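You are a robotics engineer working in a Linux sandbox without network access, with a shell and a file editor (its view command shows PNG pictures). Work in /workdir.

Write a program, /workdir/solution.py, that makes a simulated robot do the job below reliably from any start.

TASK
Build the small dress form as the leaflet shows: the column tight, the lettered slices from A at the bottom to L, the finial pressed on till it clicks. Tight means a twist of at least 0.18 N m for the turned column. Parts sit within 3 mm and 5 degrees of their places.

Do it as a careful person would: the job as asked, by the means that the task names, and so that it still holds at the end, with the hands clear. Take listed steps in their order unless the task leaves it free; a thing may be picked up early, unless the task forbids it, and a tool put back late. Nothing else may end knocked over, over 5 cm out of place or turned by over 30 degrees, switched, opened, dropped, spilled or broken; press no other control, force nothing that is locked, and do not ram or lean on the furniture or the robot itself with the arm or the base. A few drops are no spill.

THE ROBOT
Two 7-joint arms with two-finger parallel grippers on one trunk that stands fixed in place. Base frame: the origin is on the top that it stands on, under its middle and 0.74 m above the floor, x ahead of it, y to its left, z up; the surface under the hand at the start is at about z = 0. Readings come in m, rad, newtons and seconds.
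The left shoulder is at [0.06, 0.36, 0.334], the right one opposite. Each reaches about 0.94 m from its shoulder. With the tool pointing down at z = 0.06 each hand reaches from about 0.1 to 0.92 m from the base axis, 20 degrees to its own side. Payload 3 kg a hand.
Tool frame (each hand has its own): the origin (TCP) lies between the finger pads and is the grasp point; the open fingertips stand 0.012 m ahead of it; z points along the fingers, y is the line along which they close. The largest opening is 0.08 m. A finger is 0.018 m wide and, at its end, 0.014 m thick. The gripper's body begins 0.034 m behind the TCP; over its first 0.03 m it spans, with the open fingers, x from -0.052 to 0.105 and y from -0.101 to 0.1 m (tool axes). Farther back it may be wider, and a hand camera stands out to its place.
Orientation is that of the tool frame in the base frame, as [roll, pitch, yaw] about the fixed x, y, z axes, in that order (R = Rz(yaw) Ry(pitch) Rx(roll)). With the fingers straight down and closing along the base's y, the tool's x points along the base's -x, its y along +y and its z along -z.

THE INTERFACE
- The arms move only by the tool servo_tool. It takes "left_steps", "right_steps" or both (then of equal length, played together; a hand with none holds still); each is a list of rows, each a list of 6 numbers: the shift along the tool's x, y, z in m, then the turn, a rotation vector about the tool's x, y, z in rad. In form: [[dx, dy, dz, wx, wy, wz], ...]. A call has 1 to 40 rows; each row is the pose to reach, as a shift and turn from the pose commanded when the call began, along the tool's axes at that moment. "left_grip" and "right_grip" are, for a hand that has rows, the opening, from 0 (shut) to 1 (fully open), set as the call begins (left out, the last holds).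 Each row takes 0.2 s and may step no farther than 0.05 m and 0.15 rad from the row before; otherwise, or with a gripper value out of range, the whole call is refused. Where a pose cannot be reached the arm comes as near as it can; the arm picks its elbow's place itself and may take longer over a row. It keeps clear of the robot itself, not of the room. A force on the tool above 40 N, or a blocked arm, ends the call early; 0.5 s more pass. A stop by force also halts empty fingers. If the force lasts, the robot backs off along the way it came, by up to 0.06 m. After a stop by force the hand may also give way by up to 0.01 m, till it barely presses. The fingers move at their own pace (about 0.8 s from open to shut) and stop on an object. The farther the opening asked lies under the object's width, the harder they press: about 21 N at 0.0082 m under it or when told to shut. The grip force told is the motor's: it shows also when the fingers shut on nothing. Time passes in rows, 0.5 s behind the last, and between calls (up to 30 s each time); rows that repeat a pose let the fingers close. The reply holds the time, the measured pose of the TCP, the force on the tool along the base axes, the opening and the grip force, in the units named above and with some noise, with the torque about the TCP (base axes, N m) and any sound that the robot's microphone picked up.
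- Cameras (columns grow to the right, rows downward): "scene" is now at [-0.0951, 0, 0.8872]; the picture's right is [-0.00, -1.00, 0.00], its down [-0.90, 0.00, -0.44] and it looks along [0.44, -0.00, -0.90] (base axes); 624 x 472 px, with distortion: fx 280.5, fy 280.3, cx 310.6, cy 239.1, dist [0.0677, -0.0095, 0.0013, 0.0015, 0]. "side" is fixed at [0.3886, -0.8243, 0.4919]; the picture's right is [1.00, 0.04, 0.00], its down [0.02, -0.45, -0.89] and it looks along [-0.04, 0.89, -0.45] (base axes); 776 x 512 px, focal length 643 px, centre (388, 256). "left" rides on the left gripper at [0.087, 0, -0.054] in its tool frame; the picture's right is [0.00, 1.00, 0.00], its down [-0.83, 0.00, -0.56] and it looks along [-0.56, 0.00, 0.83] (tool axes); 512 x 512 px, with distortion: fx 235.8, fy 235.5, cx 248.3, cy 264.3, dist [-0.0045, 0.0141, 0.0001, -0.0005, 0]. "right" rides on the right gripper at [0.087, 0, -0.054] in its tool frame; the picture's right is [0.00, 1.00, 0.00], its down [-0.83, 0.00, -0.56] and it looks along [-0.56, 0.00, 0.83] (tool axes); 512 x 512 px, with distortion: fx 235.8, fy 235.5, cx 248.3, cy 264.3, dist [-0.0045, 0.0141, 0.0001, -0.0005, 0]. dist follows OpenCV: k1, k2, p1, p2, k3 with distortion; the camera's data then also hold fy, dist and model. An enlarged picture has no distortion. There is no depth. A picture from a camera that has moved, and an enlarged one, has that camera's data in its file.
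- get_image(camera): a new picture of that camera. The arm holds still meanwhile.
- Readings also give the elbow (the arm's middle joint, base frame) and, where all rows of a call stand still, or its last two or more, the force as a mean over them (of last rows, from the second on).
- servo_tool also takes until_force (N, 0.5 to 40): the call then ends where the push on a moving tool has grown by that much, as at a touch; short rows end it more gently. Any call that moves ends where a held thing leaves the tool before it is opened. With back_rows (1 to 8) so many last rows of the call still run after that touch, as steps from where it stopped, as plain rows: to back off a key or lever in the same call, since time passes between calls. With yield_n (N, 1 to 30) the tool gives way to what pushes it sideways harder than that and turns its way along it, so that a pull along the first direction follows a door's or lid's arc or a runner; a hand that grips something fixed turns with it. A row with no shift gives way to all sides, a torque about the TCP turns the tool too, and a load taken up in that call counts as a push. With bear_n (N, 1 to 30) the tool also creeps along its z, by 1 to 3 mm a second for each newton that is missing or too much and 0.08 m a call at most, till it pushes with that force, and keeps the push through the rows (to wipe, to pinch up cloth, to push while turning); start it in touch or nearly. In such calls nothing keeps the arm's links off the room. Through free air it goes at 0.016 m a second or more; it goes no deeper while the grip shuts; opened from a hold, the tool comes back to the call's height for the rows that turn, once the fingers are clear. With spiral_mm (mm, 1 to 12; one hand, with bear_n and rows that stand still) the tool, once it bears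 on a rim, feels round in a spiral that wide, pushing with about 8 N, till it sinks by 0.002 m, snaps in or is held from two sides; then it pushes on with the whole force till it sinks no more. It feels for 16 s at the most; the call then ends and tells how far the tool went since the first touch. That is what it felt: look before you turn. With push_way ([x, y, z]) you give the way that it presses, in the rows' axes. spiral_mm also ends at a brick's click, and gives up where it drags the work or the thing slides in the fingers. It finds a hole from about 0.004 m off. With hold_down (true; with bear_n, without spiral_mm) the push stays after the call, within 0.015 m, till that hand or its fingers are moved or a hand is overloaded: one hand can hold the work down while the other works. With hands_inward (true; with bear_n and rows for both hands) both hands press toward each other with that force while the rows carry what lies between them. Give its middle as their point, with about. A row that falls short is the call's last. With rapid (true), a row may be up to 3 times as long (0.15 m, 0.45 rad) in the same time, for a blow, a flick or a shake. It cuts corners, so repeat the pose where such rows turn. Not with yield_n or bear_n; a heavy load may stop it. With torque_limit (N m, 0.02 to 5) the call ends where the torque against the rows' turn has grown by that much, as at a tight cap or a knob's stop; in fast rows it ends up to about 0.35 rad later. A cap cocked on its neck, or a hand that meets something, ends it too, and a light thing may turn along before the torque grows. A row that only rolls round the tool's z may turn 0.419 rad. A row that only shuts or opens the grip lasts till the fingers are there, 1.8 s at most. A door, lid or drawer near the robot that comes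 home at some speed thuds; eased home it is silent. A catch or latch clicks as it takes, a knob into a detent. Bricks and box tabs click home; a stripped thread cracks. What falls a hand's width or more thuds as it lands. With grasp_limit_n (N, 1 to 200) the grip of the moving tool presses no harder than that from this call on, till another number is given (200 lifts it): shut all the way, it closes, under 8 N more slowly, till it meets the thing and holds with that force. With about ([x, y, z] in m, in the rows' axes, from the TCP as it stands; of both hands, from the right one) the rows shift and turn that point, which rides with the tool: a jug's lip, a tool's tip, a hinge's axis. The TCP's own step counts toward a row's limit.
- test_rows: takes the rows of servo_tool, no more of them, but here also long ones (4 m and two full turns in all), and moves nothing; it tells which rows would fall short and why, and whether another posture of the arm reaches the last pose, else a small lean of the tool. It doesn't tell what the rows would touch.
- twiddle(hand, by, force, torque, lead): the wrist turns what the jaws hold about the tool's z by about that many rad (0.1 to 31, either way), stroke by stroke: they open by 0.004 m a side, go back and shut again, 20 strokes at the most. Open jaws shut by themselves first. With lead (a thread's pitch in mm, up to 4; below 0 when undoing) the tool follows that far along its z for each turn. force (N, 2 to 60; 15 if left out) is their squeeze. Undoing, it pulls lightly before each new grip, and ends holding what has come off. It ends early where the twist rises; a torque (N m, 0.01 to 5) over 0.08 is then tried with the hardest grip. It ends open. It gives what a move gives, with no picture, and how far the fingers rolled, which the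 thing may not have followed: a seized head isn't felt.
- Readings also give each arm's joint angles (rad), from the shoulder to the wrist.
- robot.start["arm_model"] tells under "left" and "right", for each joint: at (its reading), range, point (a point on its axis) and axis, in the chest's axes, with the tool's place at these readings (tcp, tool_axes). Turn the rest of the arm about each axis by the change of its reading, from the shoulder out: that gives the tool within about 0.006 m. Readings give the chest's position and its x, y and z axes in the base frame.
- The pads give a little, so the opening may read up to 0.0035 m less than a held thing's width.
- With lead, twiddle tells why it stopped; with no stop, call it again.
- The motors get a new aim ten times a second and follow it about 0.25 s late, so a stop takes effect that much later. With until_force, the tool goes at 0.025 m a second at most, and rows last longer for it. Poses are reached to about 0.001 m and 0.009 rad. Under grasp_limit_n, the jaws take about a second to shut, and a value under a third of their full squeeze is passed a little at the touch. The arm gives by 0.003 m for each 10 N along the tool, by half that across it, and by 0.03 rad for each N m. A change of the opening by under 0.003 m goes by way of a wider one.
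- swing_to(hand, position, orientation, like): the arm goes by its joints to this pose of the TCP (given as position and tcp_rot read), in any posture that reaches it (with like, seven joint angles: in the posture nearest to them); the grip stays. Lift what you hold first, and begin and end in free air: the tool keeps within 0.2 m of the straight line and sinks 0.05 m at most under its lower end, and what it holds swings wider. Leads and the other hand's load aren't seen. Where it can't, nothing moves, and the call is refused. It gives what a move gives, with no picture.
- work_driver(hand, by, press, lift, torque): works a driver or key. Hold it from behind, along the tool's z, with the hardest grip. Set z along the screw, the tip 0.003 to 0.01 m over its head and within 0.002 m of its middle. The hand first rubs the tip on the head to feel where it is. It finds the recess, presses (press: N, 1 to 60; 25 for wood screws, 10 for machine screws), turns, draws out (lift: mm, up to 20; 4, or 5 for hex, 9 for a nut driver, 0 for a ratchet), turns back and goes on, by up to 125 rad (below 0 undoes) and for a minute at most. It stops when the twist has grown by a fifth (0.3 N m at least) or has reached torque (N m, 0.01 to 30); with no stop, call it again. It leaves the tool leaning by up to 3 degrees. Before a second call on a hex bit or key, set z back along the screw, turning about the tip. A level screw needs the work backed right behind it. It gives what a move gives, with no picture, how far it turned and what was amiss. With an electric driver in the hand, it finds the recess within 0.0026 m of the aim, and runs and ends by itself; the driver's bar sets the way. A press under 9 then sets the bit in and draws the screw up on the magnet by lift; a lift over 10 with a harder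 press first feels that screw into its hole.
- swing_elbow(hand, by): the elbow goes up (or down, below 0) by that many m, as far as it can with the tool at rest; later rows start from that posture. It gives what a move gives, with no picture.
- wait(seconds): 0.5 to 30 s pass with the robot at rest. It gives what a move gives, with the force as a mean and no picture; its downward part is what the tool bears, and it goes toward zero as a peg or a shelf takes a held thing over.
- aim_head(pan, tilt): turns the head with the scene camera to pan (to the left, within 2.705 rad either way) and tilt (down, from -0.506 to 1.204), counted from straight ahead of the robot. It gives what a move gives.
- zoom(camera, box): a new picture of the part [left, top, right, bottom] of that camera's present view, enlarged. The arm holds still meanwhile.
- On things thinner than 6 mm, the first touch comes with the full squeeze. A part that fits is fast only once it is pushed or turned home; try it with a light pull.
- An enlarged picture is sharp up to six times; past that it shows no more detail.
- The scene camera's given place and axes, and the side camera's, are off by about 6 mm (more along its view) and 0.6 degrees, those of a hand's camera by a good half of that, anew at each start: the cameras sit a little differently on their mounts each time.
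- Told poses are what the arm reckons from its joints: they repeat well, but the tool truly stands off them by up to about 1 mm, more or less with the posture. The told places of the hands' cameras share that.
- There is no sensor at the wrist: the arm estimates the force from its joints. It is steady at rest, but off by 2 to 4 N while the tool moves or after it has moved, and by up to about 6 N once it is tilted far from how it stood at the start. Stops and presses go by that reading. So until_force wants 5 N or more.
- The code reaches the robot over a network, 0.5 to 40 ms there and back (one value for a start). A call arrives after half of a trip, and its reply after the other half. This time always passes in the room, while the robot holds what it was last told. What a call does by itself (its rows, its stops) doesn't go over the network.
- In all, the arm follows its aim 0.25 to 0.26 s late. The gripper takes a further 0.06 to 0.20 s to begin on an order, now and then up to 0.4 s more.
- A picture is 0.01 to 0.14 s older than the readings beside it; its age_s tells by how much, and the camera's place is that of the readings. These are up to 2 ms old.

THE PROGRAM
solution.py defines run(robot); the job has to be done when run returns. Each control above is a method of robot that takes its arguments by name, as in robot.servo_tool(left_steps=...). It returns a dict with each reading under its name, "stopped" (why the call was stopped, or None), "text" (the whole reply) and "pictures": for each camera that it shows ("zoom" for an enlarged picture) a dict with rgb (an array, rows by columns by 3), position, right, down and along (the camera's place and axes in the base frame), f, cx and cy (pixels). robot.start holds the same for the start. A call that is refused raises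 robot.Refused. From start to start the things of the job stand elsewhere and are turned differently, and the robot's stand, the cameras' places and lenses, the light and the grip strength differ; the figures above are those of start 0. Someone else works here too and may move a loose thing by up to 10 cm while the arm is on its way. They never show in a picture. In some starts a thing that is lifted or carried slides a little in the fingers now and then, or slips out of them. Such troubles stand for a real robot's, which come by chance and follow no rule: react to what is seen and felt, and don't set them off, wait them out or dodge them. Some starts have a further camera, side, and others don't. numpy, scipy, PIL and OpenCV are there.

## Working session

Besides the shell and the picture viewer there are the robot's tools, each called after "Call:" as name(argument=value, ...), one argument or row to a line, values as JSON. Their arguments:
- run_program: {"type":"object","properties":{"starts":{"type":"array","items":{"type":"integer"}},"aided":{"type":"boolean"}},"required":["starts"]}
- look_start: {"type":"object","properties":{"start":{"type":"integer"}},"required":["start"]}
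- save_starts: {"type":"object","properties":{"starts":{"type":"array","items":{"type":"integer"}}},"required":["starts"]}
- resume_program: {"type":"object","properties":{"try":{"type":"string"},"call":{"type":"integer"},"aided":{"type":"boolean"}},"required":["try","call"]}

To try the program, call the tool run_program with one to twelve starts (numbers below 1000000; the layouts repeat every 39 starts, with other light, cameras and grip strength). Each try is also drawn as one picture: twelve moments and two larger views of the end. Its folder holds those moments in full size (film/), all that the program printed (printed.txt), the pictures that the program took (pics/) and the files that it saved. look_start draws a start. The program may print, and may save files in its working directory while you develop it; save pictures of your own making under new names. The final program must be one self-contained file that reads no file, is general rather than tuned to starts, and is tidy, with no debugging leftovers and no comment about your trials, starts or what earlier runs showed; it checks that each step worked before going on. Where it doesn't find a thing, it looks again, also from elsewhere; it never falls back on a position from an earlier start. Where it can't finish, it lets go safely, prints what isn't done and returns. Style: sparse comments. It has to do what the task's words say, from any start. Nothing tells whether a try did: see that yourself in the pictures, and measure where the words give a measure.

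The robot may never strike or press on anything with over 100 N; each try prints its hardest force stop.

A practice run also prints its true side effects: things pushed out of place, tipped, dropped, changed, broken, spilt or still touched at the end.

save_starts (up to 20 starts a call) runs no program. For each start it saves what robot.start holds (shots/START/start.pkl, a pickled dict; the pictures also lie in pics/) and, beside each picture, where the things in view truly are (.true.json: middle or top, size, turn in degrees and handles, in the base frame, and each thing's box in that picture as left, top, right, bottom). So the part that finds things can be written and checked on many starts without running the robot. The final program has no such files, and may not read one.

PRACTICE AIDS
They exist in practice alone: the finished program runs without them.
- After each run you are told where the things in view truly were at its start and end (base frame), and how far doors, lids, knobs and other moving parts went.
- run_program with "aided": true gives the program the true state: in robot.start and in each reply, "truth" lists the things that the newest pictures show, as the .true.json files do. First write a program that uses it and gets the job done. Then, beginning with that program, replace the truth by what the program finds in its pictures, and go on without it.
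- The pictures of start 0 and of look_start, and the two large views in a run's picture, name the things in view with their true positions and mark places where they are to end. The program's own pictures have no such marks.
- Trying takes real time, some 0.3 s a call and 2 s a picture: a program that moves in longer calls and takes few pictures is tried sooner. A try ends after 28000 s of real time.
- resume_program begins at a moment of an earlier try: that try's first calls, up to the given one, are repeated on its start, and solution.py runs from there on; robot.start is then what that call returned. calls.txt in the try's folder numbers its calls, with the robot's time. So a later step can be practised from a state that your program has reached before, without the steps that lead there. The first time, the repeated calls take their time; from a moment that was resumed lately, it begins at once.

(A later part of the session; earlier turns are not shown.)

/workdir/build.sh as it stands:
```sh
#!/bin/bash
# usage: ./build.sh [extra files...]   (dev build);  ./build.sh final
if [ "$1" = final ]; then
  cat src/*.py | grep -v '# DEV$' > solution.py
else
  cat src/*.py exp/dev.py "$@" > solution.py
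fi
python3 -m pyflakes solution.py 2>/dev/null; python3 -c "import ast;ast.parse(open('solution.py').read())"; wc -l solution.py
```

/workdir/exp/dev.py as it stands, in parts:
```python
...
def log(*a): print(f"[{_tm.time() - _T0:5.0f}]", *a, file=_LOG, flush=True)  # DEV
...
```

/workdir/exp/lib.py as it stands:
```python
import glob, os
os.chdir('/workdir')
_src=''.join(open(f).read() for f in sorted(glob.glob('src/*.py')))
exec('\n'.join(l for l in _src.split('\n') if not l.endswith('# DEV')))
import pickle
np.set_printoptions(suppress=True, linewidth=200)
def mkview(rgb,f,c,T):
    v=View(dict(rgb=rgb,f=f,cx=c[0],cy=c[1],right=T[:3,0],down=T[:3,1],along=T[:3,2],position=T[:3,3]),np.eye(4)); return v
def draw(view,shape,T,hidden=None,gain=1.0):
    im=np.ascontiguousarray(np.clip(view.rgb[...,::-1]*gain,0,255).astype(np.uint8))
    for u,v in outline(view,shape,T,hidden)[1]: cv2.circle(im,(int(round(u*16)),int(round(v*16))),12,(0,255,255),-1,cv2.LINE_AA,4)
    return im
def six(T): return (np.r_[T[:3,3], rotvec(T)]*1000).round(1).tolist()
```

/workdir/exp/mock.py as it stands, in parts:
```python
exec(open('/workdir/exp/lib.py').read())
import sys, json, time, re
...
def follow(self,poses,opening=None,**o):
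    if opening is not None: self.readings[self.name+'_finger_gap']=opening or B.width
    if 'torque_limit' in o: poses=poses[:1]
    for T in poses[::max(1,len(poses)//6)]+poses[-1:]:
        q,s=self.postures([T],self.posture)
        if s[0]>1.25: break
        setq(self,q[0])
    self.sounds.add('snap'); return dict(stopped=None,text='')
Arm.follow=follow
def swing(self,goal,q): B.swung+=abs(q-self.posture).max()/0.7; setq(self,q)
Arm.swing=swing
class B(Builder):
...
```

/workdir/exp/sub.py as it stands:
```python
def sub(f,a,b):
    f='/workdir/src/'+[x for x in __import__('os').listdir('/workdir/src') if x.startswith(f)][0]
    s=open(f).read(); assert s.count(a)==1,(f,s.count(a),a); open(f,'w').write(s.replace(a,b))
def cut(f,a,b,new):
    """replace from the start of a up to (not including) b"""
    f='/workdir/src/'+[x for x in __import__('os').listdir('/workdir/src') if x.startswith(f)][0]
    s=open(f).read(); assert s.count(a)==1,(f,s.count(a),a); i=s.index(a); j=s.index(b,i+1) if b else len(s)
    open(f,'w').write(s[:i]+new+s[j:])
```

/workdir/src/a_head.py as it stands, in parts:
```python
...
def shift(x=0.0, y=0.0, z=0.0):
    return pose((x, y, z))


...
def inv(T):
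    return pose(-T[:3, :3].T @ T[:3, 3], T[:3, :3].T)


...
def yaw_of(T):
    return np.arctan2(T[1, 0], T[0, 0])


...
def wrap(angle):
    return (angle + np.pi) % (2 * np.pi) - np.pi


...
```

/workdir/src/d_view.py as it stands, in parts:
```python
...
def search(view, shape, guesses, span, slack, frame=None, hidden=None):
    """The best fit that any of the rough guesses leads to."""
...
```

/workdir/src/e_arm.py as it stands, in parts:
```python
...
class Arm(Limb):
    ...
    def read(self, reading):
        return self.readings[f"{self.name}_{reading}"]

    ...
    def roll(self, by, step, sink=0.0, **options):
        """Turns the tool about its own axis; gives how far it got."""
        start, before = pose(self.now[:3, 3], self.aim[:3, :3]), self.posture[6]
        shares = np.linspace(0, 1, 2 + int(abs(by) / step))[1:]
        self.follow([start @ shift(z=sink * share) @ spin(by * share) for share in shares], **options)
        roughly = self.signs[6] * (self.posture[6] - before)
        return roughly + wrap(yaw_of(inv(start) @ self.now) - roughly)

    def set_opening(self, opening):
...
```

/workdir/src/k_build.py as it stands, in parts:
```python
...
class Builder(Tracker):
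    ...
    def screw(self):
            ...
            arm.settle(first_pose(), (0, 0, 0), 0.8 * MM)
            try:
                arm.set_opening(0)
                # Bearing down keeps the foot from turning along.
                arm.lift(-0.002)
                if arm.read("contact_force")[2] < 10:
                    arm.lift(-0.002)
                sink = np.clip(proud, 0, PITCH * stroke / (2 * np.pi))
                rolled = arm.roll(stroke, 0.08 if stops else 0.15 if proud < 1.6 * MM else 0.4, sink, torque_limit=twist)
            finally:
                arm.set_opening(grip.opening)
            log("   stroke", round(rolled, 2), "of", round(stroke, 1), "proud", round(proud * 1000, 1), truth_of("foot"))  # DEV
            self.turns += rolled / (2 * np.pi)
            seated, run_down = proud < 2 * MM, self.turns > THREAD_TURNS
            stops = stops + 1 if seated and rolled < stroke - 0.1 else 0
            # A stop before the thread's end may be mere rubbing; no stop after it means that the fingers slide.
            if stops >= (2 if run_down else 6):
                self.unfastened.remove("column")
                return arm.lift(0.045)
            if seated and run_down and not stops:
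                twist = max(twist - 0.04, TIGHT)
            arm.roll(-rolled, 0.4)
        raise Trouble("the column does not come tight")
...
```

Call:
run_program(
  starts=[257,46828,42919,7837,19525],
)

```text
start 257: the program ran to its end; ended at 1422 s after 1176 calls; force stops 0; side effects: none; picture: runs/046_start257/film.png
truly, at the start (base frame, m): form foot middle [0.377, -0.063, 0.022], turned -90.0 degrees; column collar middle [0.263, -0.04, 0.005], turned 162.0 degrees; hip plate middle [0.482, -0.015, 0.011], turned -88.0 degrees; form slice middle [0.384, 0.089, 0.01], turned 115.0 degrees; form slice middle [0.281, -0.403, 0.01], turned -74.0 degrees; form slice middle [0.147, 0.234, 0.01], turned 118.0 degrees; form slice middle [0.331, -0.211, 0.01], turned 107.0 degrees; form slice middle [0.484, 0.194, 0.01], turned 20.0 degrees; form slice middle [0.517, -0.359, 0.01], turned 170.0 degrees; form slice middle [0.476, 0.079, 0.01], turned -89.0 degrees; form slice middle [0.236, -0.269, 0.01], turned -61.0 degrees; form slice middle [0.346, 0.231, 0.01], turned 120.0 degrees; form slice middle [0.386, -0.345, 0.01], turned 73.0 degrees; form slice middle [0.165, 0.0, 0.01], turned 171.0 degrees; form slice middle [0.443, -0.224, 0.011], turned -10.0 degrees; form neck middle [0.139, 0.105, 0.019], turned 57.0 degrees
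truly, at the end (base frame, m): form foot middle [0.377, -0.063, 0.022], turned -88.0 degrees; column collar middle [0.377, -0.063, 0.027], turned 172.0 degrees; hip plate middle [0.376, -0.064, 0.092], turned 135.0 degrees; form slice middle [0.376, -0.064, 0.106], turned 135.0 degrees; form slice middle [0.376, -0.065, 0.119], turned 135.0 degrees; form slice middle [0.376, -0.064, 0.132], turned 135.0 degrees; form slice middle [0.377, -0.064, 0.145], turned 135.0 degrees; form slice middle [0.378, -0.063, 0.158], turned 135.0 degrees; form slice middle [0.379, -0.063, 0.171], turned 135.0 degrees; form slice middle [0.379, -0.063, 0.184], turned 134.0 degrees; form slice middle [0.38, -0.062, 0.197], turned 134.0 degrees; form slice middle [0.382, -0.06, 0.21], turned 134.0 degrees; form slice middle [0.38, -0.062, 0.223], turned 134.0 degrees; form slice middle [0.377, -0.064, 0.236], turned 134.0 degrees; form slice middle [0.377, -0.065, 0.25], turned 134.0 degrees; form neck middle [0.377, -0.063, 0.271], turned 97.0 degrees
Trying again: no hand can get at ring.
The dress form is built.
real 1982 cpu 121

start 46828: the program crashed; ended at 199 s after 155 calls; force stops 0; side effects: none; picture: runs/046_start46828/film.png
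truly, at the start (base frame, m): form foot middle [0.402, -0.132, 0.022], turned -176.0 degrees; column collar middle [0.242, -0.021, 0.005], turned 140.0 degrees; hip plate middle [0.457, 0.267, 0.011], turned -150.0 degrees; form slice middle [0.412, -0.001, 0.01], turned 62.0 degrees; form slice middle [0.297, -0.347, 0.01], turned 90.0 degrees; form slice middle [0.284, 0.139, 0.01], turned 174.0 degrees; form slice middle [0.385, -0.253, 0.01], turned 169.0 degrees; form slice middle [0.503, 0.157, 0.01], turned -92.0 degrees; form slice middle [0.473, -0.349, 0.01], turned 3.0 degrees; form slice middle [0.5, 0.062, 0.01], turned 104.0 degrees; form slice middle [0.188, -0.368, 0.01], turned -94.0 degrees; form slice middle [0.404, 0.135, 0.01], turned -77.0 degrees; form slice middle [0.381, -0.394, 0.01], turned -88.0 degrees; form slice middle [0.161, 0.048, 0.01], turned 88.0 degrees; form slice middle [0.494, -0.272, 0.011], turned 102.0 degrees; form neck middle [0.133, 0.203, 0.019], turned 157.0 degrees
truly, at the end (base frame, m): form foot middle [0.403, -0.132, 0.022], turned -176.0 degrees; column collar middle [0.402, -0.132, 0.027], turned 146.0 degrees; hip plate middle [0.457, 0.267, 0.011], turned -150.0 degrees; form slice middle [0.412, -0.001, 0.01], turned 62.0 degrees; form slice middle [0.297, -0.347, 0.01], turned 90.0 degrees; form slice middle [0.284, 0.139, 0.01], turned 174.0 degrees; form slice middle [0.39, -0.291, 0.01], turned 135.0 degrees; form slice middle [0.503, 0.157, 0.01], turned -92.0 degrees; form slice middle [0.473, -0.349, 0.01], turned 3.0 degrees; form slice middle [0.5, 0.062, 0.01], turned 104.0 degrees; form slice middle [0.188, -0.368, 0.01], turned -94.0 degrees; form slice middle [0.404, 0.135, 0.01], turned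 -77.0 degrees; form slice middle [0.381, -0.394, 0.01], turned -88.0 degrees; form slice middle [0.161, 0.048, 0.01], turned 88.0 degrees; form slice middle [0.494, -0.272, 0.011], turned 102.0 degrees; form neck middle [0.133, 0.203, 0.019], turned 157.0 degrees
Not done: hip, A, B, C, D, E, F, G, H, I, J, K, L, neck, ring, finial
Traceback (most recent call last):
  File "solution.py", line 2075, in run
    builder.assemble()
    ~~~~~~~~~~~~~~~~^^
  File "solution.py", line 2046, in assemble
    self.step(name)
    ~~~~~~~~~^^^^^^
  File "solution.py", line 2146, in step
    return _place(b, *jobs[name])
  File "solution.py", line 2136, in _place
    b.pick(arm, n, plan.grip)
    ~~~~~~^^^^^^^^^^^^^^^^^^^
  File "solution.py", line 1782, in pick
    goal = self.approach(arm, name, grip)
  File "solution.py", line 1773, in approach
    goal = self.loose[name] @ grip.tool
                              ^^^^^^^^^
AttributeError: 'NoneType' object has no attribute 'tool'

start 42919: the program ran to its end; ended at 819 s after 655 calls; force stops 0; side effects: none; picture: runs/046_start42919/film.png
truly, at the start (base frame, m): form foot middle [0.376, 0.004, 0.022], turned -90.0 degrees; column collar middle [0.276, 0.395, 0.005], turned 161.0 degrees; hip plate middle [0.486, 0.019, 0.011], turned -90.0 degrees; form slice middle [0.357, 0.158, 0.01], turned -31.0 degrees; form slice middle [0.263, -0.274, 0.01], turned 179.0 degrees; form slice middle [0.293, 0.319, 0.01], turned -160.0 degrees; form slice middle [0.362, -0.14, 0.01], turned 119.0 degrees; form slice middle [0.548, 0.349, 0.01], turned -161.0 degrees; form slice middle [0.457, -0.257, 0.01], turned -76.0 degrees; form slice middle [0.47, 0.186, 0.01], turned 166.0 degrees; form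 slice middle [0.275, -0.062, 0.01], turned 88.0 degrees; form slice middle [0.394, 0.34, 0.01], turned -102.0 degrees; form slice middle [0.373, -0.252, 0.01], turned -74.0 degrees; form slice middle [0.241, 0.105, 0.01], turned 80.0 degrees; form slice middle [0.467, -0.17, 0.011], turned 145.0 degrees; form neck middle [0.086, 0.168, 0.019], turned 10.0 degrees
truly, at the end (base frame, m): form foot middle [0.376, 0.004, 0.022], turned -88.0 degrees; column collar middle [0.376, 0.005, 0.027], turned 116.0 degrees; hip plate middle [0.376, 0.003, 0.092], turned 157.0 degrees; form slice middle [0.375, 0.004, 0.106], turned 157.0 degrees; form slice middle [0.375, 0.003, 0.119], turned 157.0 degrees; form slice middle [0.375, 0.003, 0.132], turned 157.0 degrees; form slice middle [0.375, 0.004, 0.145], turned 157.0 degrees; form slice middle [0.376, 0.005, 0.158], turned 157.0 degrees; form slice middle [0.377, 0.006, 0.171], turned 156.0 degrees; form slice middle [0.377, 0.006, 0.184], turned 156.0 degrees; form slice middle [0.378, 0.007, 0.197], turned 156.0 degrees; form slice middle [0.378, 0.009, 0.21], turned 156.0 degrees; form slice middle [0.377, 0.007, 0.223], turned 156.0 degrees; form slice middle [0.376, 0.004, 0.236], turned 156.0 degrees; form slice middle [0.376, 0.003, 0.25], turned 156.0 degrees; form neck middle [0.376, 0.005, 0.271], turned 27.0 degrees
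Trying again: the left hand fell short.
The dress form is built.
real 1012 cpu 74

start 7837: the program ran to its end; ended at 803 s after 677 calls; force stops 1, the hardest at 42 N; side effects: none; picture: runs/046_start7837/film.png
truly, at the start (base frame, m): form foot middle [0.342, 0.43, 0.022], turned -98.0 degrees; column collar middle [0.189, 0.665, 0.005], turned 92.0 degrees; hip plate middle [0.491, 0.452, 0.011], turned -63.0 degrees; form slice middle [0.316, 0.549, 0.01], turned -167.0 degrees; form slice middle [0.26, 0.128, 0.01], turned 59.0 degrees; form slice middle [0.281, 0.724, 0.01], turned 72.0 degrees; form slice middle [0.382, 0.259, 0.01], turned -98.0 degrees; form slice middle [0.495, 0.628, 0.01], turned 94.0 degrees; form slice middle [0.541, 0.162, 0.01], turned -179.0 degrees; form slice middle [0.421, 0.572, 0.01], turned -62.0 degrees; form slice middle [0.18, 0.28, 0.01], turned -169.0 degrees; form slice middle [0.381, 0.744, 0.01], turned -84.0 degrees; form slice middle [0.286, 0.28, 0.01], turned 32.0 degrees; form slice middle [0.169, 0.508, 0.01], turned -15.0 degrees; form slice middle [0.453, 0.284, 0.011], turned 82.0 degrees; form neck middle [0.372, 0.648, 0.019], turned 113.0 degrees
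truly, at the end (base frame, m): form foot middle [0.345, 0.43, 0.022], turned -91.0 degrees; column collar middle [0.346, 0.43, 0.027], turned 69.0 degrees; hip plate middle [0.346, 0.429, 0.092], turned -158.0 degrees; form slice middle [0.346, 0.43, 0.106], turned -158.0 degrees; form slice middle [0.346, 0.429, 0.119], turned -158.0 degrees; form slice middle [0.346, 0.43, 0.132], turned -159.0 degrees; form slice middle [0.345, 0.431, 0.145], turned -159.0 degrees; form slice middle [0.345, 0.432, 0.158], turned -159.0 degrees; form slice middle [0.345, 0.432, 0.171], turned -159.0 degrees; form slice middle [0.345, 0.433, 0.184], turned -159.0 degrees; form slice middle [0.345, 0.434, 0.197], turned -160.0 degrees; form slice middle [0.344, 0.436, 0.21], turned -160.0 degrees; form slice middle [0.345, 0.433, 0.223], turned -160.0 degrees; form slice middle [0.346, 0.43, 0.236], turned -160.0 degrees; form slice middle [0.346, 0.429, 0.25], turned -160.0 degrees; form neck middle [0.346, 0.43, 0.271], turned 90.0 degrees
Trying again: the left hand fell short.
Trying again: the left hand fell short.
Trying again: the left hand fell short.
The dress form is built.
real 986 cpu 61

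start 19525: the program ran to its end; ended at 711 s after 585 calls; force stops 0; side effects: none; picture: runs/046_start19525/film.png
truly, at the start (base frame, m): form foot middle [0.32, -0.02, 0.022], turned -114.0 degrees; column collar middle [0.108, 0.003, 0.005], turned -60.0 degrees; hip plate middle [0.447, -0.036, 0.011], turned -99.0 degrees; form slice middle [0.328, 0.123, 0.01], turned -89.0 degrees; form slice middle [0.244, -0.334, 0.01], turned -92.0 degrees; form slice middle [0.237, 0.31, 0.01], turned -3.0 degrees; form slice middle [0.329, -0.169, 0.01], turned -14.0 degrees; form slice middle [0.479, 0.263, 0.01], turned -79.0 degrees; form slice middle [0.425, -0.291, 0.01], turned -60.0 degrees; form slice middle [0.41, 0.129, 0.01], turned -117.0 degrees; form slice middle [0.082, -0.08, 0.01], turned -163.0 degrees; form slice middle [0.375, 0.264, 0.01], turned 50.0 degrees; form slice middle [0.325, -0.273, 0.01], turned -87.0 degrees; form slice middle [0.185, 0.05, 0.01], turned -95.0 degrees; form slice middle [0.424, -0.163, 0.011], turned 24.0 degrees; form neck middle [0.169, 0.396, 0.019], turned -70.0 degrees
truly, at the end (base frame, m): form foot middle [0.319, -0.021, 0.022], turned -113.0 degrees; column collar middle [0.319, -0.02, 0.027], turned -89.0 degrees; hip plate middle [0.32, -0.022, 0.092], turned -157.0 degrees; form slice middle [0.32, -0.022, 0.106], turned -157.0 degrees; form slice middle [0.32, -0.023, 0.119], turned -157.0 degrees; form slice middle [0.32, -0.023, 0.132], turned -157.0 degrees; form slice middle [0.319, -0.022, 0.145], turned -156.0 degrees; form slice middle [0.319, -0.021, 0.158], turned -156.0 degrees; form slice middle [0.319, -0.02, 0.171], turned -156.0 degrees; form slice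 middle [0.318, -0.019, 0.184], turned -156.0 degrees; form slice middle [0.317, -0.018, 0.197], turned -156.0 degrees; form slice middle [0.317, -0.016, 0.21], turned -155.0 degrees; form slice middle [0.318, -0.018, 0.223], turned -156.0 degrees; form slice middle [0.319, -0.021, 0.236], turned -156.0 degrees; form slice middle [0.319, -0.022, 0.25], turned -156.0 degrees; form neck middle [0.318, -0.021, 0.271], turned -155.0 degrees
Trying again: hip has moved or fallen.
The dress form is built.
real 901 cpu 65
```

```bash
cd /workdir; for s in 42919 257; do grep -E "measure|PLACED|missing" runs/046_start$s/log.txt | grep -B5 PLACED | sed -E 's/moved \[[^]]*\]//' | cut -c1-190; done; echo; grep -n -E "TROUBLE" runs/046_start7837/log.txt | cut -c1-120; grep -n -iE "above|overload|40 N|blocked" runs/046_start7837/log.txt | cut -c1-330 | head -5
```

```text
[   80]    measure 4 collar 0.7 [377.9, 40.6, -12.7] yaw -22.5 up [0.104, -0.015, 0.994]  
[   81]    measure 5 collar 0.35 [374.7, 64.6, 19.5] yaw 90.0 up [0.01, -1.0, -0.003]  
[   83]    measure 6 collar 0.25 [380.4, 39.5, 10.8] yaw 0.0 up [-0.0, 0.0, 1.0]  
[   84]    measure 7 collar 0.68 [377.7, 37.1, 16.3] yaw 67.5 up [-0.011, 0.336, 0.942]  
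[   85]    measure 8 collar 0.66 [382.0, 37.3, 11.3] yaw -157.5 up [0.906, 0.403, -0.127]  
[   85] PLACED collar [376.7, 36.7, 17.1] yaw -43.6 up [0.0, 0.305, 0.952] found [377.6, 37.1, 16.4] yaw 67.5 up [-0.011, 0.336, 0.942]
--
[  286]    missing L
[  296]    measure 30 L 0.49 [375.7, -46.5, 0.4] yaw 89.2 up [0.0, -0.0, 1.0]  
[  298]    measure 31 L 0.88 [375.5, -43.6, 12.4] yaw 90.0 up [-0.038, -0.317, 0.948]  
[  304]    measure 32 L 0.31 [375.7, -48.9, 10.1] yaw 89.7 up [-0.001, -0.002, 1.0]  
[  307]    measure 33 L 0.8 [376.3, -43.2, 12.0] yaw 89.9 up [-0.035, -0.308, 0.951]  
[  307] PLACED L [376.1, -43.3, 12.0] yaw 90.0 up [0.0, -0.305, 0.952] found [376.3, -43.2, 12.0] yaw 89.9 up [-0.035, -0.308, 0.951]
[  260]    missing ring
[  269]    measure 22 ring 0.79 [376.7, -108.8, -0.2] yaw -0.0 up [0.002, 0.0, 1.0]  
[  276]    measure 23 ring 0.45 [376.7, -106.7, 12.6] yaw -0.0 up [0.0, -0.001, 1.0]  
[  277]    measure 24 ring 0.81 [376.8, -105.4, 12.0] yaw -22.5 up [-0.021, -0.222, 0.975]  
[  278]    measure 25 ring 0.76 [375.3, -109.0, 18.6] yaw -138.5 up [0.338, 0.662, -0.669]  
[  278] PLACED ring [376.2, -103.8, 14.8] yaw -136.4 up [0.0, -0.305, 0.952] found [376.8, -106.2, 13.2] yaw -22.5 up [-0.021, -0.222, 0.975]

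120:[  150] TROUBLE NoWay the left hand fell short
536:[  677] TROUBLE NoWay the left hand fell short
545:[  684] TROUBLE NoWay the left hand fell short
```

```bash
cd /workdir; L=runs/046_start7837/log.txt; grep -n "stopped" $L | grep -v "as much as was asked" | grep -vi "torque" | cut -c1-340 | head; echo; sed -n '114,120p;532,545p' $L | grep -v measure | cut -c1-330; grep stroke $L | cut -c1-120
```

```text
268:[  360]   288.4 l servo [343.8, 430.6, 82.1] yaw 1.58 gap 25.4 G 44.1 F [1.9, 1.1, -0.7] M [-1.3, -0.134, 1.26, 3.011, 0.649, 0.215, 0.895] stopped in row 2 (left hand): the force on the tool passed its limit at 42 N (the readings are from after the stop); the commanded pose is now the measured one

[  144]   124.2 l swing [477.7, 462.6, 211.7] yaw 1.18 gap 28.9 G 44.1 F [0.9, 0.3, 0.2] M [2.501, 0.173, -2.733, 2.597, 0.108, 0.709, 0.857] left hand out of reach, approached as far as the arm can: row 1
[  144]    refused [363.1, 480.1, 80.7] yaw -112.6 up [-0.003, -0.003, -1.0] [-0.38  0.01  0.    2.94  0.01  0.19  0.79] [0.05 0.05 0.05 0.05 0.05 0.05]
[  146]   126.9 l servo [363.6, 479.0, 81.2] yaw 1.18 gap 28.9 G 44.0 F [2.2, -1.8, -0.3] M [1.995, -0.007, -2.375, 2.943, -0.017, 0.197, 0.815]
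[  150]   128.7 l servo [342.4, 429.0, 71.7] yaw 1.17 gap 28.9 G 44.1 F [1.1, -0.6, -0.8] M [1.738, 0.035, -1.887, 3.032, 0.307, 0.138, 0.719] left hand out of reach, approached as far as the arm can: row 3 (row 3: joint 4 at its end (1 is at the shoulder); short by 0.011 m and 0.0 rad)
[  150] TROUBLE NoWay the left hand fell short
[  675]   554.9 l swing [213.0, 250.6, 153.6] yaw -1.38 gap 80.0 G 0.1 F [2.6, -0.1, 0.5] M [0.906, -0.218, 0.035, 2.89, -0.34, 1.279, -0.206]
[  676]   556.0 l servo [181.2, 272.4, 56.5] yaw -1.38 gap 80.0 G 0.1 F [2.0, -1.1, -0.1] M [0.887, 0.127, 0.044, 2.95, -0.436, 0.911, -0.023]
[  677]   556.9 l servo [181.5, 273.1, 53.3] yaw -1.37 gap 80.0 G 0.1 F [1.0, -0.7, 1.2] M [0.883, 0.14, 0.042, 2.948, -0.445, 0.897, -0.017] left hand out of reach, approached as far as the arm can: row 1 (row 1: the arm would meet the robot's body; short by 0.015 m and 0.0 rad)
[  677] TROUBLE NoWay the left hand fell short
[  679]   559.0 l servo [360.0, 145.7, 273.6] yaw -1.38 gap 80.0 G 0.1 F [2.3, -1.0, 0.9] M [0.81, -0.01, 0.033, 2.267, -0.394, 1.646, -0.407]
[  679] STEP H t 559.0
[  680] PLAN H left 5.4 grip 2.7 lean 0.85 use 2 [344.6, 431.3, 186.3] yaw -159.3 up [0.0, 0.0, 1.0]
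[  680]   560.7 l servo [360.8, 145.4, 273.1] yaw -1.38 gap 80.0 G 0.1 F [2.2, -1.4, 1.0] M [0.812, -0.007, 0.033, 2.265, -0.396, 1.648, -0.405]
[  681]    refused [180.9, 274.0, 54.1] yaw 100.6 up [-0.138, 0.738, -0.66] [ 1.04  0.14 -0.1   2.95 -0.42  0.89 -0.04] [0.05 0.05 0.05 0.05 0.05 0.05]
[  682]   563.5 l servo [180.6, 272.5, 54.1] yaw -1.38 gap 80.0 G 0.0 F [1.7, -0.6, 0.8] M [0.827, 0.138, 0.098, 2.948, -0.452, 0.906, -0.016]
[  684]   564.4 l servo [181.1, 272.3, 53.2] yaw -1.38 gap 80.0 G 0.0 F [1.5, -1.0, 0.9] M [0.826, 0.143, 0.096, 2.946, -0.454, 0.902, -0.016] left hand out of reach, approached as far as the arm can: row 1 (row 1: the arm would meet the robot's body; short by 0.014 m and 0.0 rad)
[  684] TROUBLE NoWay the left hand fell short
[  267]    stroke 2.0 of 2.0 proud 5.3 
[  279]    stroke 2.01 of 2.0 proud 4.7 
[  289]    stroke 2.0 of 2.0 proud 4.8 
[  302]    stroke 2.0 of 2.0 proud 4.2 
[  312]    stroke 2.0 of 2.0 proud 3.8 
[  322]    stroke 2.0 of 2.0 proud 3.3 
[  336]    stroke 2.0 of 2.0 proud 2.9 
[  348]    stroke 2.0 of 2.0 proud 2.8 
[  361]    stroke 0.08 of 2.0 proud 2.4 
[  372]    stroke 2.0 of 2.0 proud 2.2 
[  389]    stroke 2.0 of 2.0 proud 1.1 
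[  405]    stroke 2.0 of 2.0 proud 1.2 
[  419]    stroke 2.0 of 2.0 proud 0.9 
[  430]    stroke 1.35 of 2.0 proud 0.5 
[  439]    stroke 0.05 of 2.0 proud 0.4 
```

```bash
cd /workdir; python3 - <<'E'
import glob,re,collections
c=collections.Counter(); ex={}
for f in sorted(glob.glob('runs/03[4-9]*/log.txt')+glob.glob('runs/04*/log.txt')):
    L=open(f).read().split('\n')
    idx=[i for i,l in enumerate(L) if ' stroke ' in l]
    for j,i in enumerate(idx):
        m=re.search(r'stroke (\S+) of (\S+) proud (\S+)',L[i])
        if float(m[1])<float(m[2])-0.1:
            why=re.sub(r'[-\d.]+','#',L[i-2].split('] ',5)[-1].split(']')[-1])[:130].replace('left','X').replace('right','X')
            k=('last2' if j>=len(idx)-2 else 'early',why); c[k]+=1; ex[k]=f
for k,v in c.most_common(): print(v,k,ex[k])
E
grep -B2 "stroke 1.35\|stroke 0.05" runs/046_start7837/log.txt | cut -c1-400
```

```text
116 ('last2', 'stopped in row # (X hand): the torque grew by the amount asked; the commanded pose is now the measured one') runs/046_start7837/log.txt
2 ('early', 'stopped in row # (X hand): the torque grew by the amount asked; the commanded pose is now the measured one') runs/034_start132/log.txt
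1 ('early', 'stopped in row # (X hand): the force on the tool passed its limit at # N (the readings are from after the stop); the commanded ') runs/046_start7837/log.txt
[  429]   336.4 l servo [346.3, 430.9, 80.2] yaw 0.30 gap 25.4 G 44.5 F [-1.6, -2.5, 3.9] M [-1.04, -0.073, 0.913, 3.026, 0.368, 0.171, -0.192] stopped in row 11 (left hand): the torque grew by the amount asked; the commanded pose is now the measured one
[  430]   337.7 l servo [346.4, 430.8, 80.2] yaw 0.30 gap 41.3 G 0.0 F [0.1, -1.0, 0.8] M [-1.042, -0.073, 0.913, 3.026, 0.365, 0.171, -0.19]
[  430]    stroke 1.35 of 2.0 proud 0.5 
--
[  438]   344.2 l servo [345.2, 430.8, 78.6] yaw 1.61 gap 25.4 G 44.5 F [0.0, -2.0, 0.6] M [-1.216, -0.077, 1.105, 3.028, 0.391, 0.159, 1.11] stopped in row 2 (left hand): the torque grew by the amount asked; the commanded pose is now the measured one
[  439]   345.2 l servo [346.2, 430.8, 79.6] yaw 1.61 gap 41.3 G 0.1 F [1.0, -0.3, -0.5] M [-1.208, -0.082, 1.101, 3.025, 0.403, 0.166, 1.103]
[  439]    stroke 0.05 of 2.0 proud 0.4 
```

```bash
cd /workdir; sed -n '/^def log_reply/,/^def [a-z_]*(/p' exp/dev.py | cut -c1-260; grep -rhoE "'stopped': [^,]*|stopped=[^,]*" runs/00*/printed.txt runs/00*/log.txt runs/01*/printed.txt 2>/dev/null | sort | uniq -c | head -5; python3 - <<'E'
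exec(open('/workdir/exp/sub.py').read())
sub('e','''        """Turns the tool about its own axis; gives how far it got."""''','''        """Turns the tool about its own axis; gives how far it got, and whether the twist stopped it."""''')
sub('e','''        self.follow([start @ shift(z=sink * share)''','''        reply = self.follow([start @ shift(z=sink * share)''')
sub('e','''        return roughly + wrap(yaw_of(inv(start) @ self.now) - roughly)
''','''        return roughly + wrap(yaw_of(inv(start) @ self.now) - roughly), "torque grew" in reply["text"]
''')
sub('k','''                rolled = arm.roll(stroke,''','''                rolled, resisted = arm.roll(stroke,''')
sub('k','''            stops = stops + 1 if seated and rolled < stroke - 0.1 else 0''','''            stops = stops + 1 if seated and resisted else 0''')
E
grep -n "\.roll(" src/*.py | grep -v np.roll; sed -i "s/self.sounds.add('snap'); return dict(stopped=None,text='')/self.sounds.add('snap'); return dict(stopped=None,text='torque grew' if 'torque_limit' in o else '')/" exp/mock.py; time python3 exp/mock.py 0 2>&1 | grep -v "^Trying" | tail -8 | cut -c1-250
```

```text
def log_reply(arm, control, reply):  # DEV
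    extra = [l for l in reply['text'].splitlines() if not l.startswith(('left_','right_','time','chest','head','left joints','right joints','stops so far','truth'))]  # DEV
    log(f"  {reply['time']:.1f} {arm.name[0]} {control[:5]} {(np.array(arm.read('position'))*1000).round(1).tolist()} yaw {yaw_of(arm.now @ DOWN):.2f} gap {arm.gap*1000:.1f} G {arm.read('grasp_force')} F {arm.read('contact_force')} M {arm.read('joint angles')}
def show(T): return f"{(T[:3,3]*1000).round(1).tolist()} yaw {np.degrees(yaw_of(T)):.1f} up {T[:3,2].round(3).tolist()}"  # DEV
      4 'stopped': None
src/k_build.py:197:                rolled, resisted = arm.roll(stroke, 0.08 if stops else 0.15 if proud < 1.6 * MM else 0.4, sink, torque_limit=twist)
src/k_build.py:210:            arm.roll(-rolled, 0.4)

Traceback (most recent call last):
  File "/workdir/exp/mock.py", line 74, in <module>
    for r in p.imap(one,[(k,seed) for k in ks]):
             ~~~~~~^^^^^^^^^^^^^^^^^^^^^^^^^^^^
AttributeError: type object 'R' has no attribute 'swing_elbow'
real	3m6.458s
user	5m55.320s
sys	0m9.190s
```

```bash
cd /workdir; sed -i 's/^Arm.swing=swing/Arm.swing=swing\nArm.raise_elbow=lambda self: setq(self,self.postures([self.now])[0][0]) if abs(self.posture[2])>0.8 else None/' exp/mock.py; sed -n '62,80p' exp/mock.py; python3 exp/mock.py 0 2>&1 | grep -v "^Trying" > /tmp/mock.txt; wc -l /tmp/mock.txt; grep -E "\[[A-Za-z]+: |STOP|Error" /tmp/mock.txt | cut -c1-260; ./build.sh final; cp solution.py old/final_v4.py; awk 'length>135' solution.py | wc -l
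```

```text
    return b,bool(real)
def one(a):
    k,seed=a; t=time.time(); B.swung=0
    try: b,real=layout(k,seed)
    except KeyError as e: return f'{k} no {e}'
    try: b.assemble(); res='ok'
    except Trouble as e:
        n=[n for n in ORDER if n not in b.built]
        res='FAIL '+(f"{n[0]} {b.loose[n[0]][:2,3].round(3)} {np.degrees(yaw_of(b.loose[n[0]])):.0f} foot {b.built['foot'][:2,3].round(3)}" if n and n[0] in b.loose else str(e))
    return f"{k}{'r'*real} {res} sw{B.swung:.0f} "+' '.join(f"{n}{f'x{c}'*(c>1)}" for n,c in Counter(b.notes).items())[:230]
if __name__=='__main__':
    seed=int(sys.argv[1]); ks=[int(a) for a in sys.argv[2:]] or range(39)
    with Pool(os.cpu_count()) as p:
        for r in p.imap(one,[(k,seed) for k in ks]):
            if '[' in r or 'ok' not in r or os.environ.get('V'): print(r,flush=True)
5 /tmp/mock.txt
6r FAIL hip [0.489 0.446] -76 foot [0.354 0.446] sw18 [column: the left hand fell short]x21
25r FAIL no hand can get at neck sw115 collar r8.5/0.8D collar l1.9/0.5 hip l5.8/0.2* B l6.5/0.4* D l1.7/0.2 H l3.4/0.5 LOOK [neck: no hand can get at neck]x21
27r ok sw122 D l0.4/0.0* hip l5.8/0.2* B r2.1/0.6 [C: the right hand has no clear way] C l2.5/0.5 E r1.6/0.0 L r5.9/0.9 finial r1.7/0.2 [finial: the right hand fell short]x2 finial r3.7/0.2 finial r4.8/0.8
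31r FAIL no hand can get at finial sw115 collar r7.9/0.8D collar l1.6/0.4 hip l5.7/0.2* B r1.7/0.0 H l1.6/0.6 J r6.4/0.0D L r2.7/0.2 neck l1.6/0.2 LOOK [finial: no hand can get at finial]x21
37r FAIL hip [0.489 0.451] -63 foot [0.342 0.43 ] sw42 K l3.3/0.8* A l0.4/0.0* collar l2.2/0.0x2 [collar: the left hand fell short]x2 [column: the left hand fell short]x21
2061 solution.py
1
```

```bash
cd /workdir; sed "s#glob.glob('src/\*.py')#glob.glob('old/src_ctx9/*.py')#" exp/lib.py > exp/lib_old.py; sed "s#exp/lib.py#exp/lib_old.py#" exp/mock.py > exp/mock_old.py; V=1 python3 exp/mock_old.py 0 6 25 27 31 37 2>&1 | grep -v "^Trying" | cut -c1-200; ls -d runs/*/survey.pkl | python3 -c "
import sys,re
for l in sys.stdin:
    n=int(re.search(r'start(\d+)',l)[1])
    if n%39 in (31,25) and int(l[5:8])>=30: print(l.strip(), n%39)
"; for d in $(ls -d runs/0[34]*_start* | python3 -c "
import sys,re
print(' '.join(l.strip() for l in sys.stdin if int(re.search(r'start(\d+)',l)[1])%39==31))"); do echo $d $(grep -v real $d/printed.txt | tail -2 | cut -c1-100); done; awk 'length>135' solution.py
```

```text
6r FAIL hip [0.489 0.446] -76 foot [0.354 0.446] sw18 [column: the left hand fell short]x21
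25r FAIL no hand can get at neck sw115 collar r8.5/0.8D collar l1.9/0.5 hip l5.8/0.2* B l6.5/0.4* D l1.7/0.2 H l3.4/0.5 LOOK [neck: no hand can get at neck]x21
27r ok sw122 D l0.4/0.0* hip l5.8/0.2* B r2.1/0.6 [C: the right hand has no clear way] C l2.5/0.5 E r1.6/0.0 L r5.9/0.9 finial r1.7/0.2 [finial: the right hand fell short]x2 finial r3.7/0.2 finial r4.
31r FAIL no hand can get at finial sw115 collar r7.9/0.8D collar l1.6/0.4 hip l5.7/0.2* B r1.7/0.0 H l1.6/0.6 J r6.4/0.0D L r2.7/0.2 neck l1.6/0.2 LOOK [finial: no hand can get at finial]x21
37r FAIL hip [0.489 0.451] -63 foot [0.342 0.43 ] sw42 K l3.3/0.8* A l0.4/0.0* collar l2.2/0.0x2 [collar: the left hand fell short]x2 [column: the left hand fell short]x21
runs/034_start103/survey.pkl 25
runs/035_start109/survey.pkl 31
runs/035_start142/survey.pkl 25
runs/037_start220/survey.pkl 25
runs/040_start226/survey.pkl 31
runs/046_start19525/survey.pkl 25
runs/035_start109 The dress form is built.
runs/040_start226 The dress form is built.
ROUND_PINCHES = {"collar": [(2, 30, 0)], "column": [(37.5, 27.2, 0), (12, 27.2, 1)], "neck": [(7.5, 24.8, 0), (12, 24.4, 1), (23, 6, 2.5)],
```

```bash
cd /workdir; for d in runs/035_start109 runs/040_start226; do grep -E "PLAN finial|TROUBLE" $d/log.txt | cut -c1-130; ls $d | grep around; done; for d in runs/046_start19525 runs/037_start220; do grep -E "PLAN neck" $d/log.txt | cut -c1-130; ls $d | grep around; done; python3 exp/why2.py 31 finial | head -5 | cut -c1-260; python3 - <<'E'
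exec(open('/workdir/exp/sub.py').read())
sub('g','''ROUND_PINCHES = {"collar": [(2, 30, 0)], "column": [(37.5, 27.2, 0), (12, 27.2, 1)], "neck": [(7.5, 24.8, 0), (12, 24.4, 1), (23, 6, 2.5)],
                 "ring": [(1.5, 27, 0)], "finial":''','''ROUND_PINCHES = {"collar": [(2, 30, 0)], "column": [(37.5, 27.2, 0), (12, 27.2, 1)], "ring": [(1.5, 27, 0)],
                 "neck": [(7.5, 24.8, 0), (12, 24.4, 1), (23, 6, 2.5)], "finial":''')
E
./build.sh final; cp solution.py old/final_v4.py
```

```text
[  800] PLAN finial right 0.3 grip 0 lean 0.0 use 2 [381.1, -172.7, 279.3] yaw 22.8 up [0.0, 0.0, 1.0]
around.pkl
[  831] PLAN finial right 0.3 grip 0 lean 0.0 use 2 [380.2, -172.5, 279.4] yaw 23.5 up [0.0, 0.0, 1.0]
around.pkl
[  789] PLAN neck left 3.7 grip 3.0 lean 1.0 use 2 [318.2, -19.4, 251.3] yaw -66.3 up [0.0, 0.0, 1.0]
around.pkl
[  877] PLAN neck left 4.6 grip 3.0 lean 1.0 use 2 [322.0, -21.9, 251.3] yaw -44.9 up [0.0, 0.0, 1.0]
around.pkl
[ 0.32669031 -0.60642619 -0.00046062]
{'B': array([-0.028,  0.124]), 'J': array([0.086, 0.086]), 'finial': array([0., 0.])}
right w17 z0.024 lean -0.20 yaw -1.14 s 0.35 0.13 room 0.112 keepout -0.136 at [ 0.112 -0.015 -0.082] op 0.073 all -0.061 floor -0.061 at [-0.012  0.075 -0.034] [ 0.378 -0.588  0.059]
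right w17 z0.024 lean 0.20 yaw 2.00 s 0.35 0.13 room 0.112 keepout -0.177 at [-0.032  0.102 -0.13 ] op 0.073 all -0.061 floor -0.061 at [ 0.012 -0.102 -0.034] [ 0.402 -0.577  0.059]
right w17 z0.022 lean 0.00 yaw -1.14 s 0.00 0.00 room 0.150 keepout -0.149 at [ 0.112 -0.015 -0.082] op 0.073 all -0.064 floor -0.064 at [-0.024 -0.007 -0.034] [ 0.311 -0.64   0.056]
2061 solution.py
```

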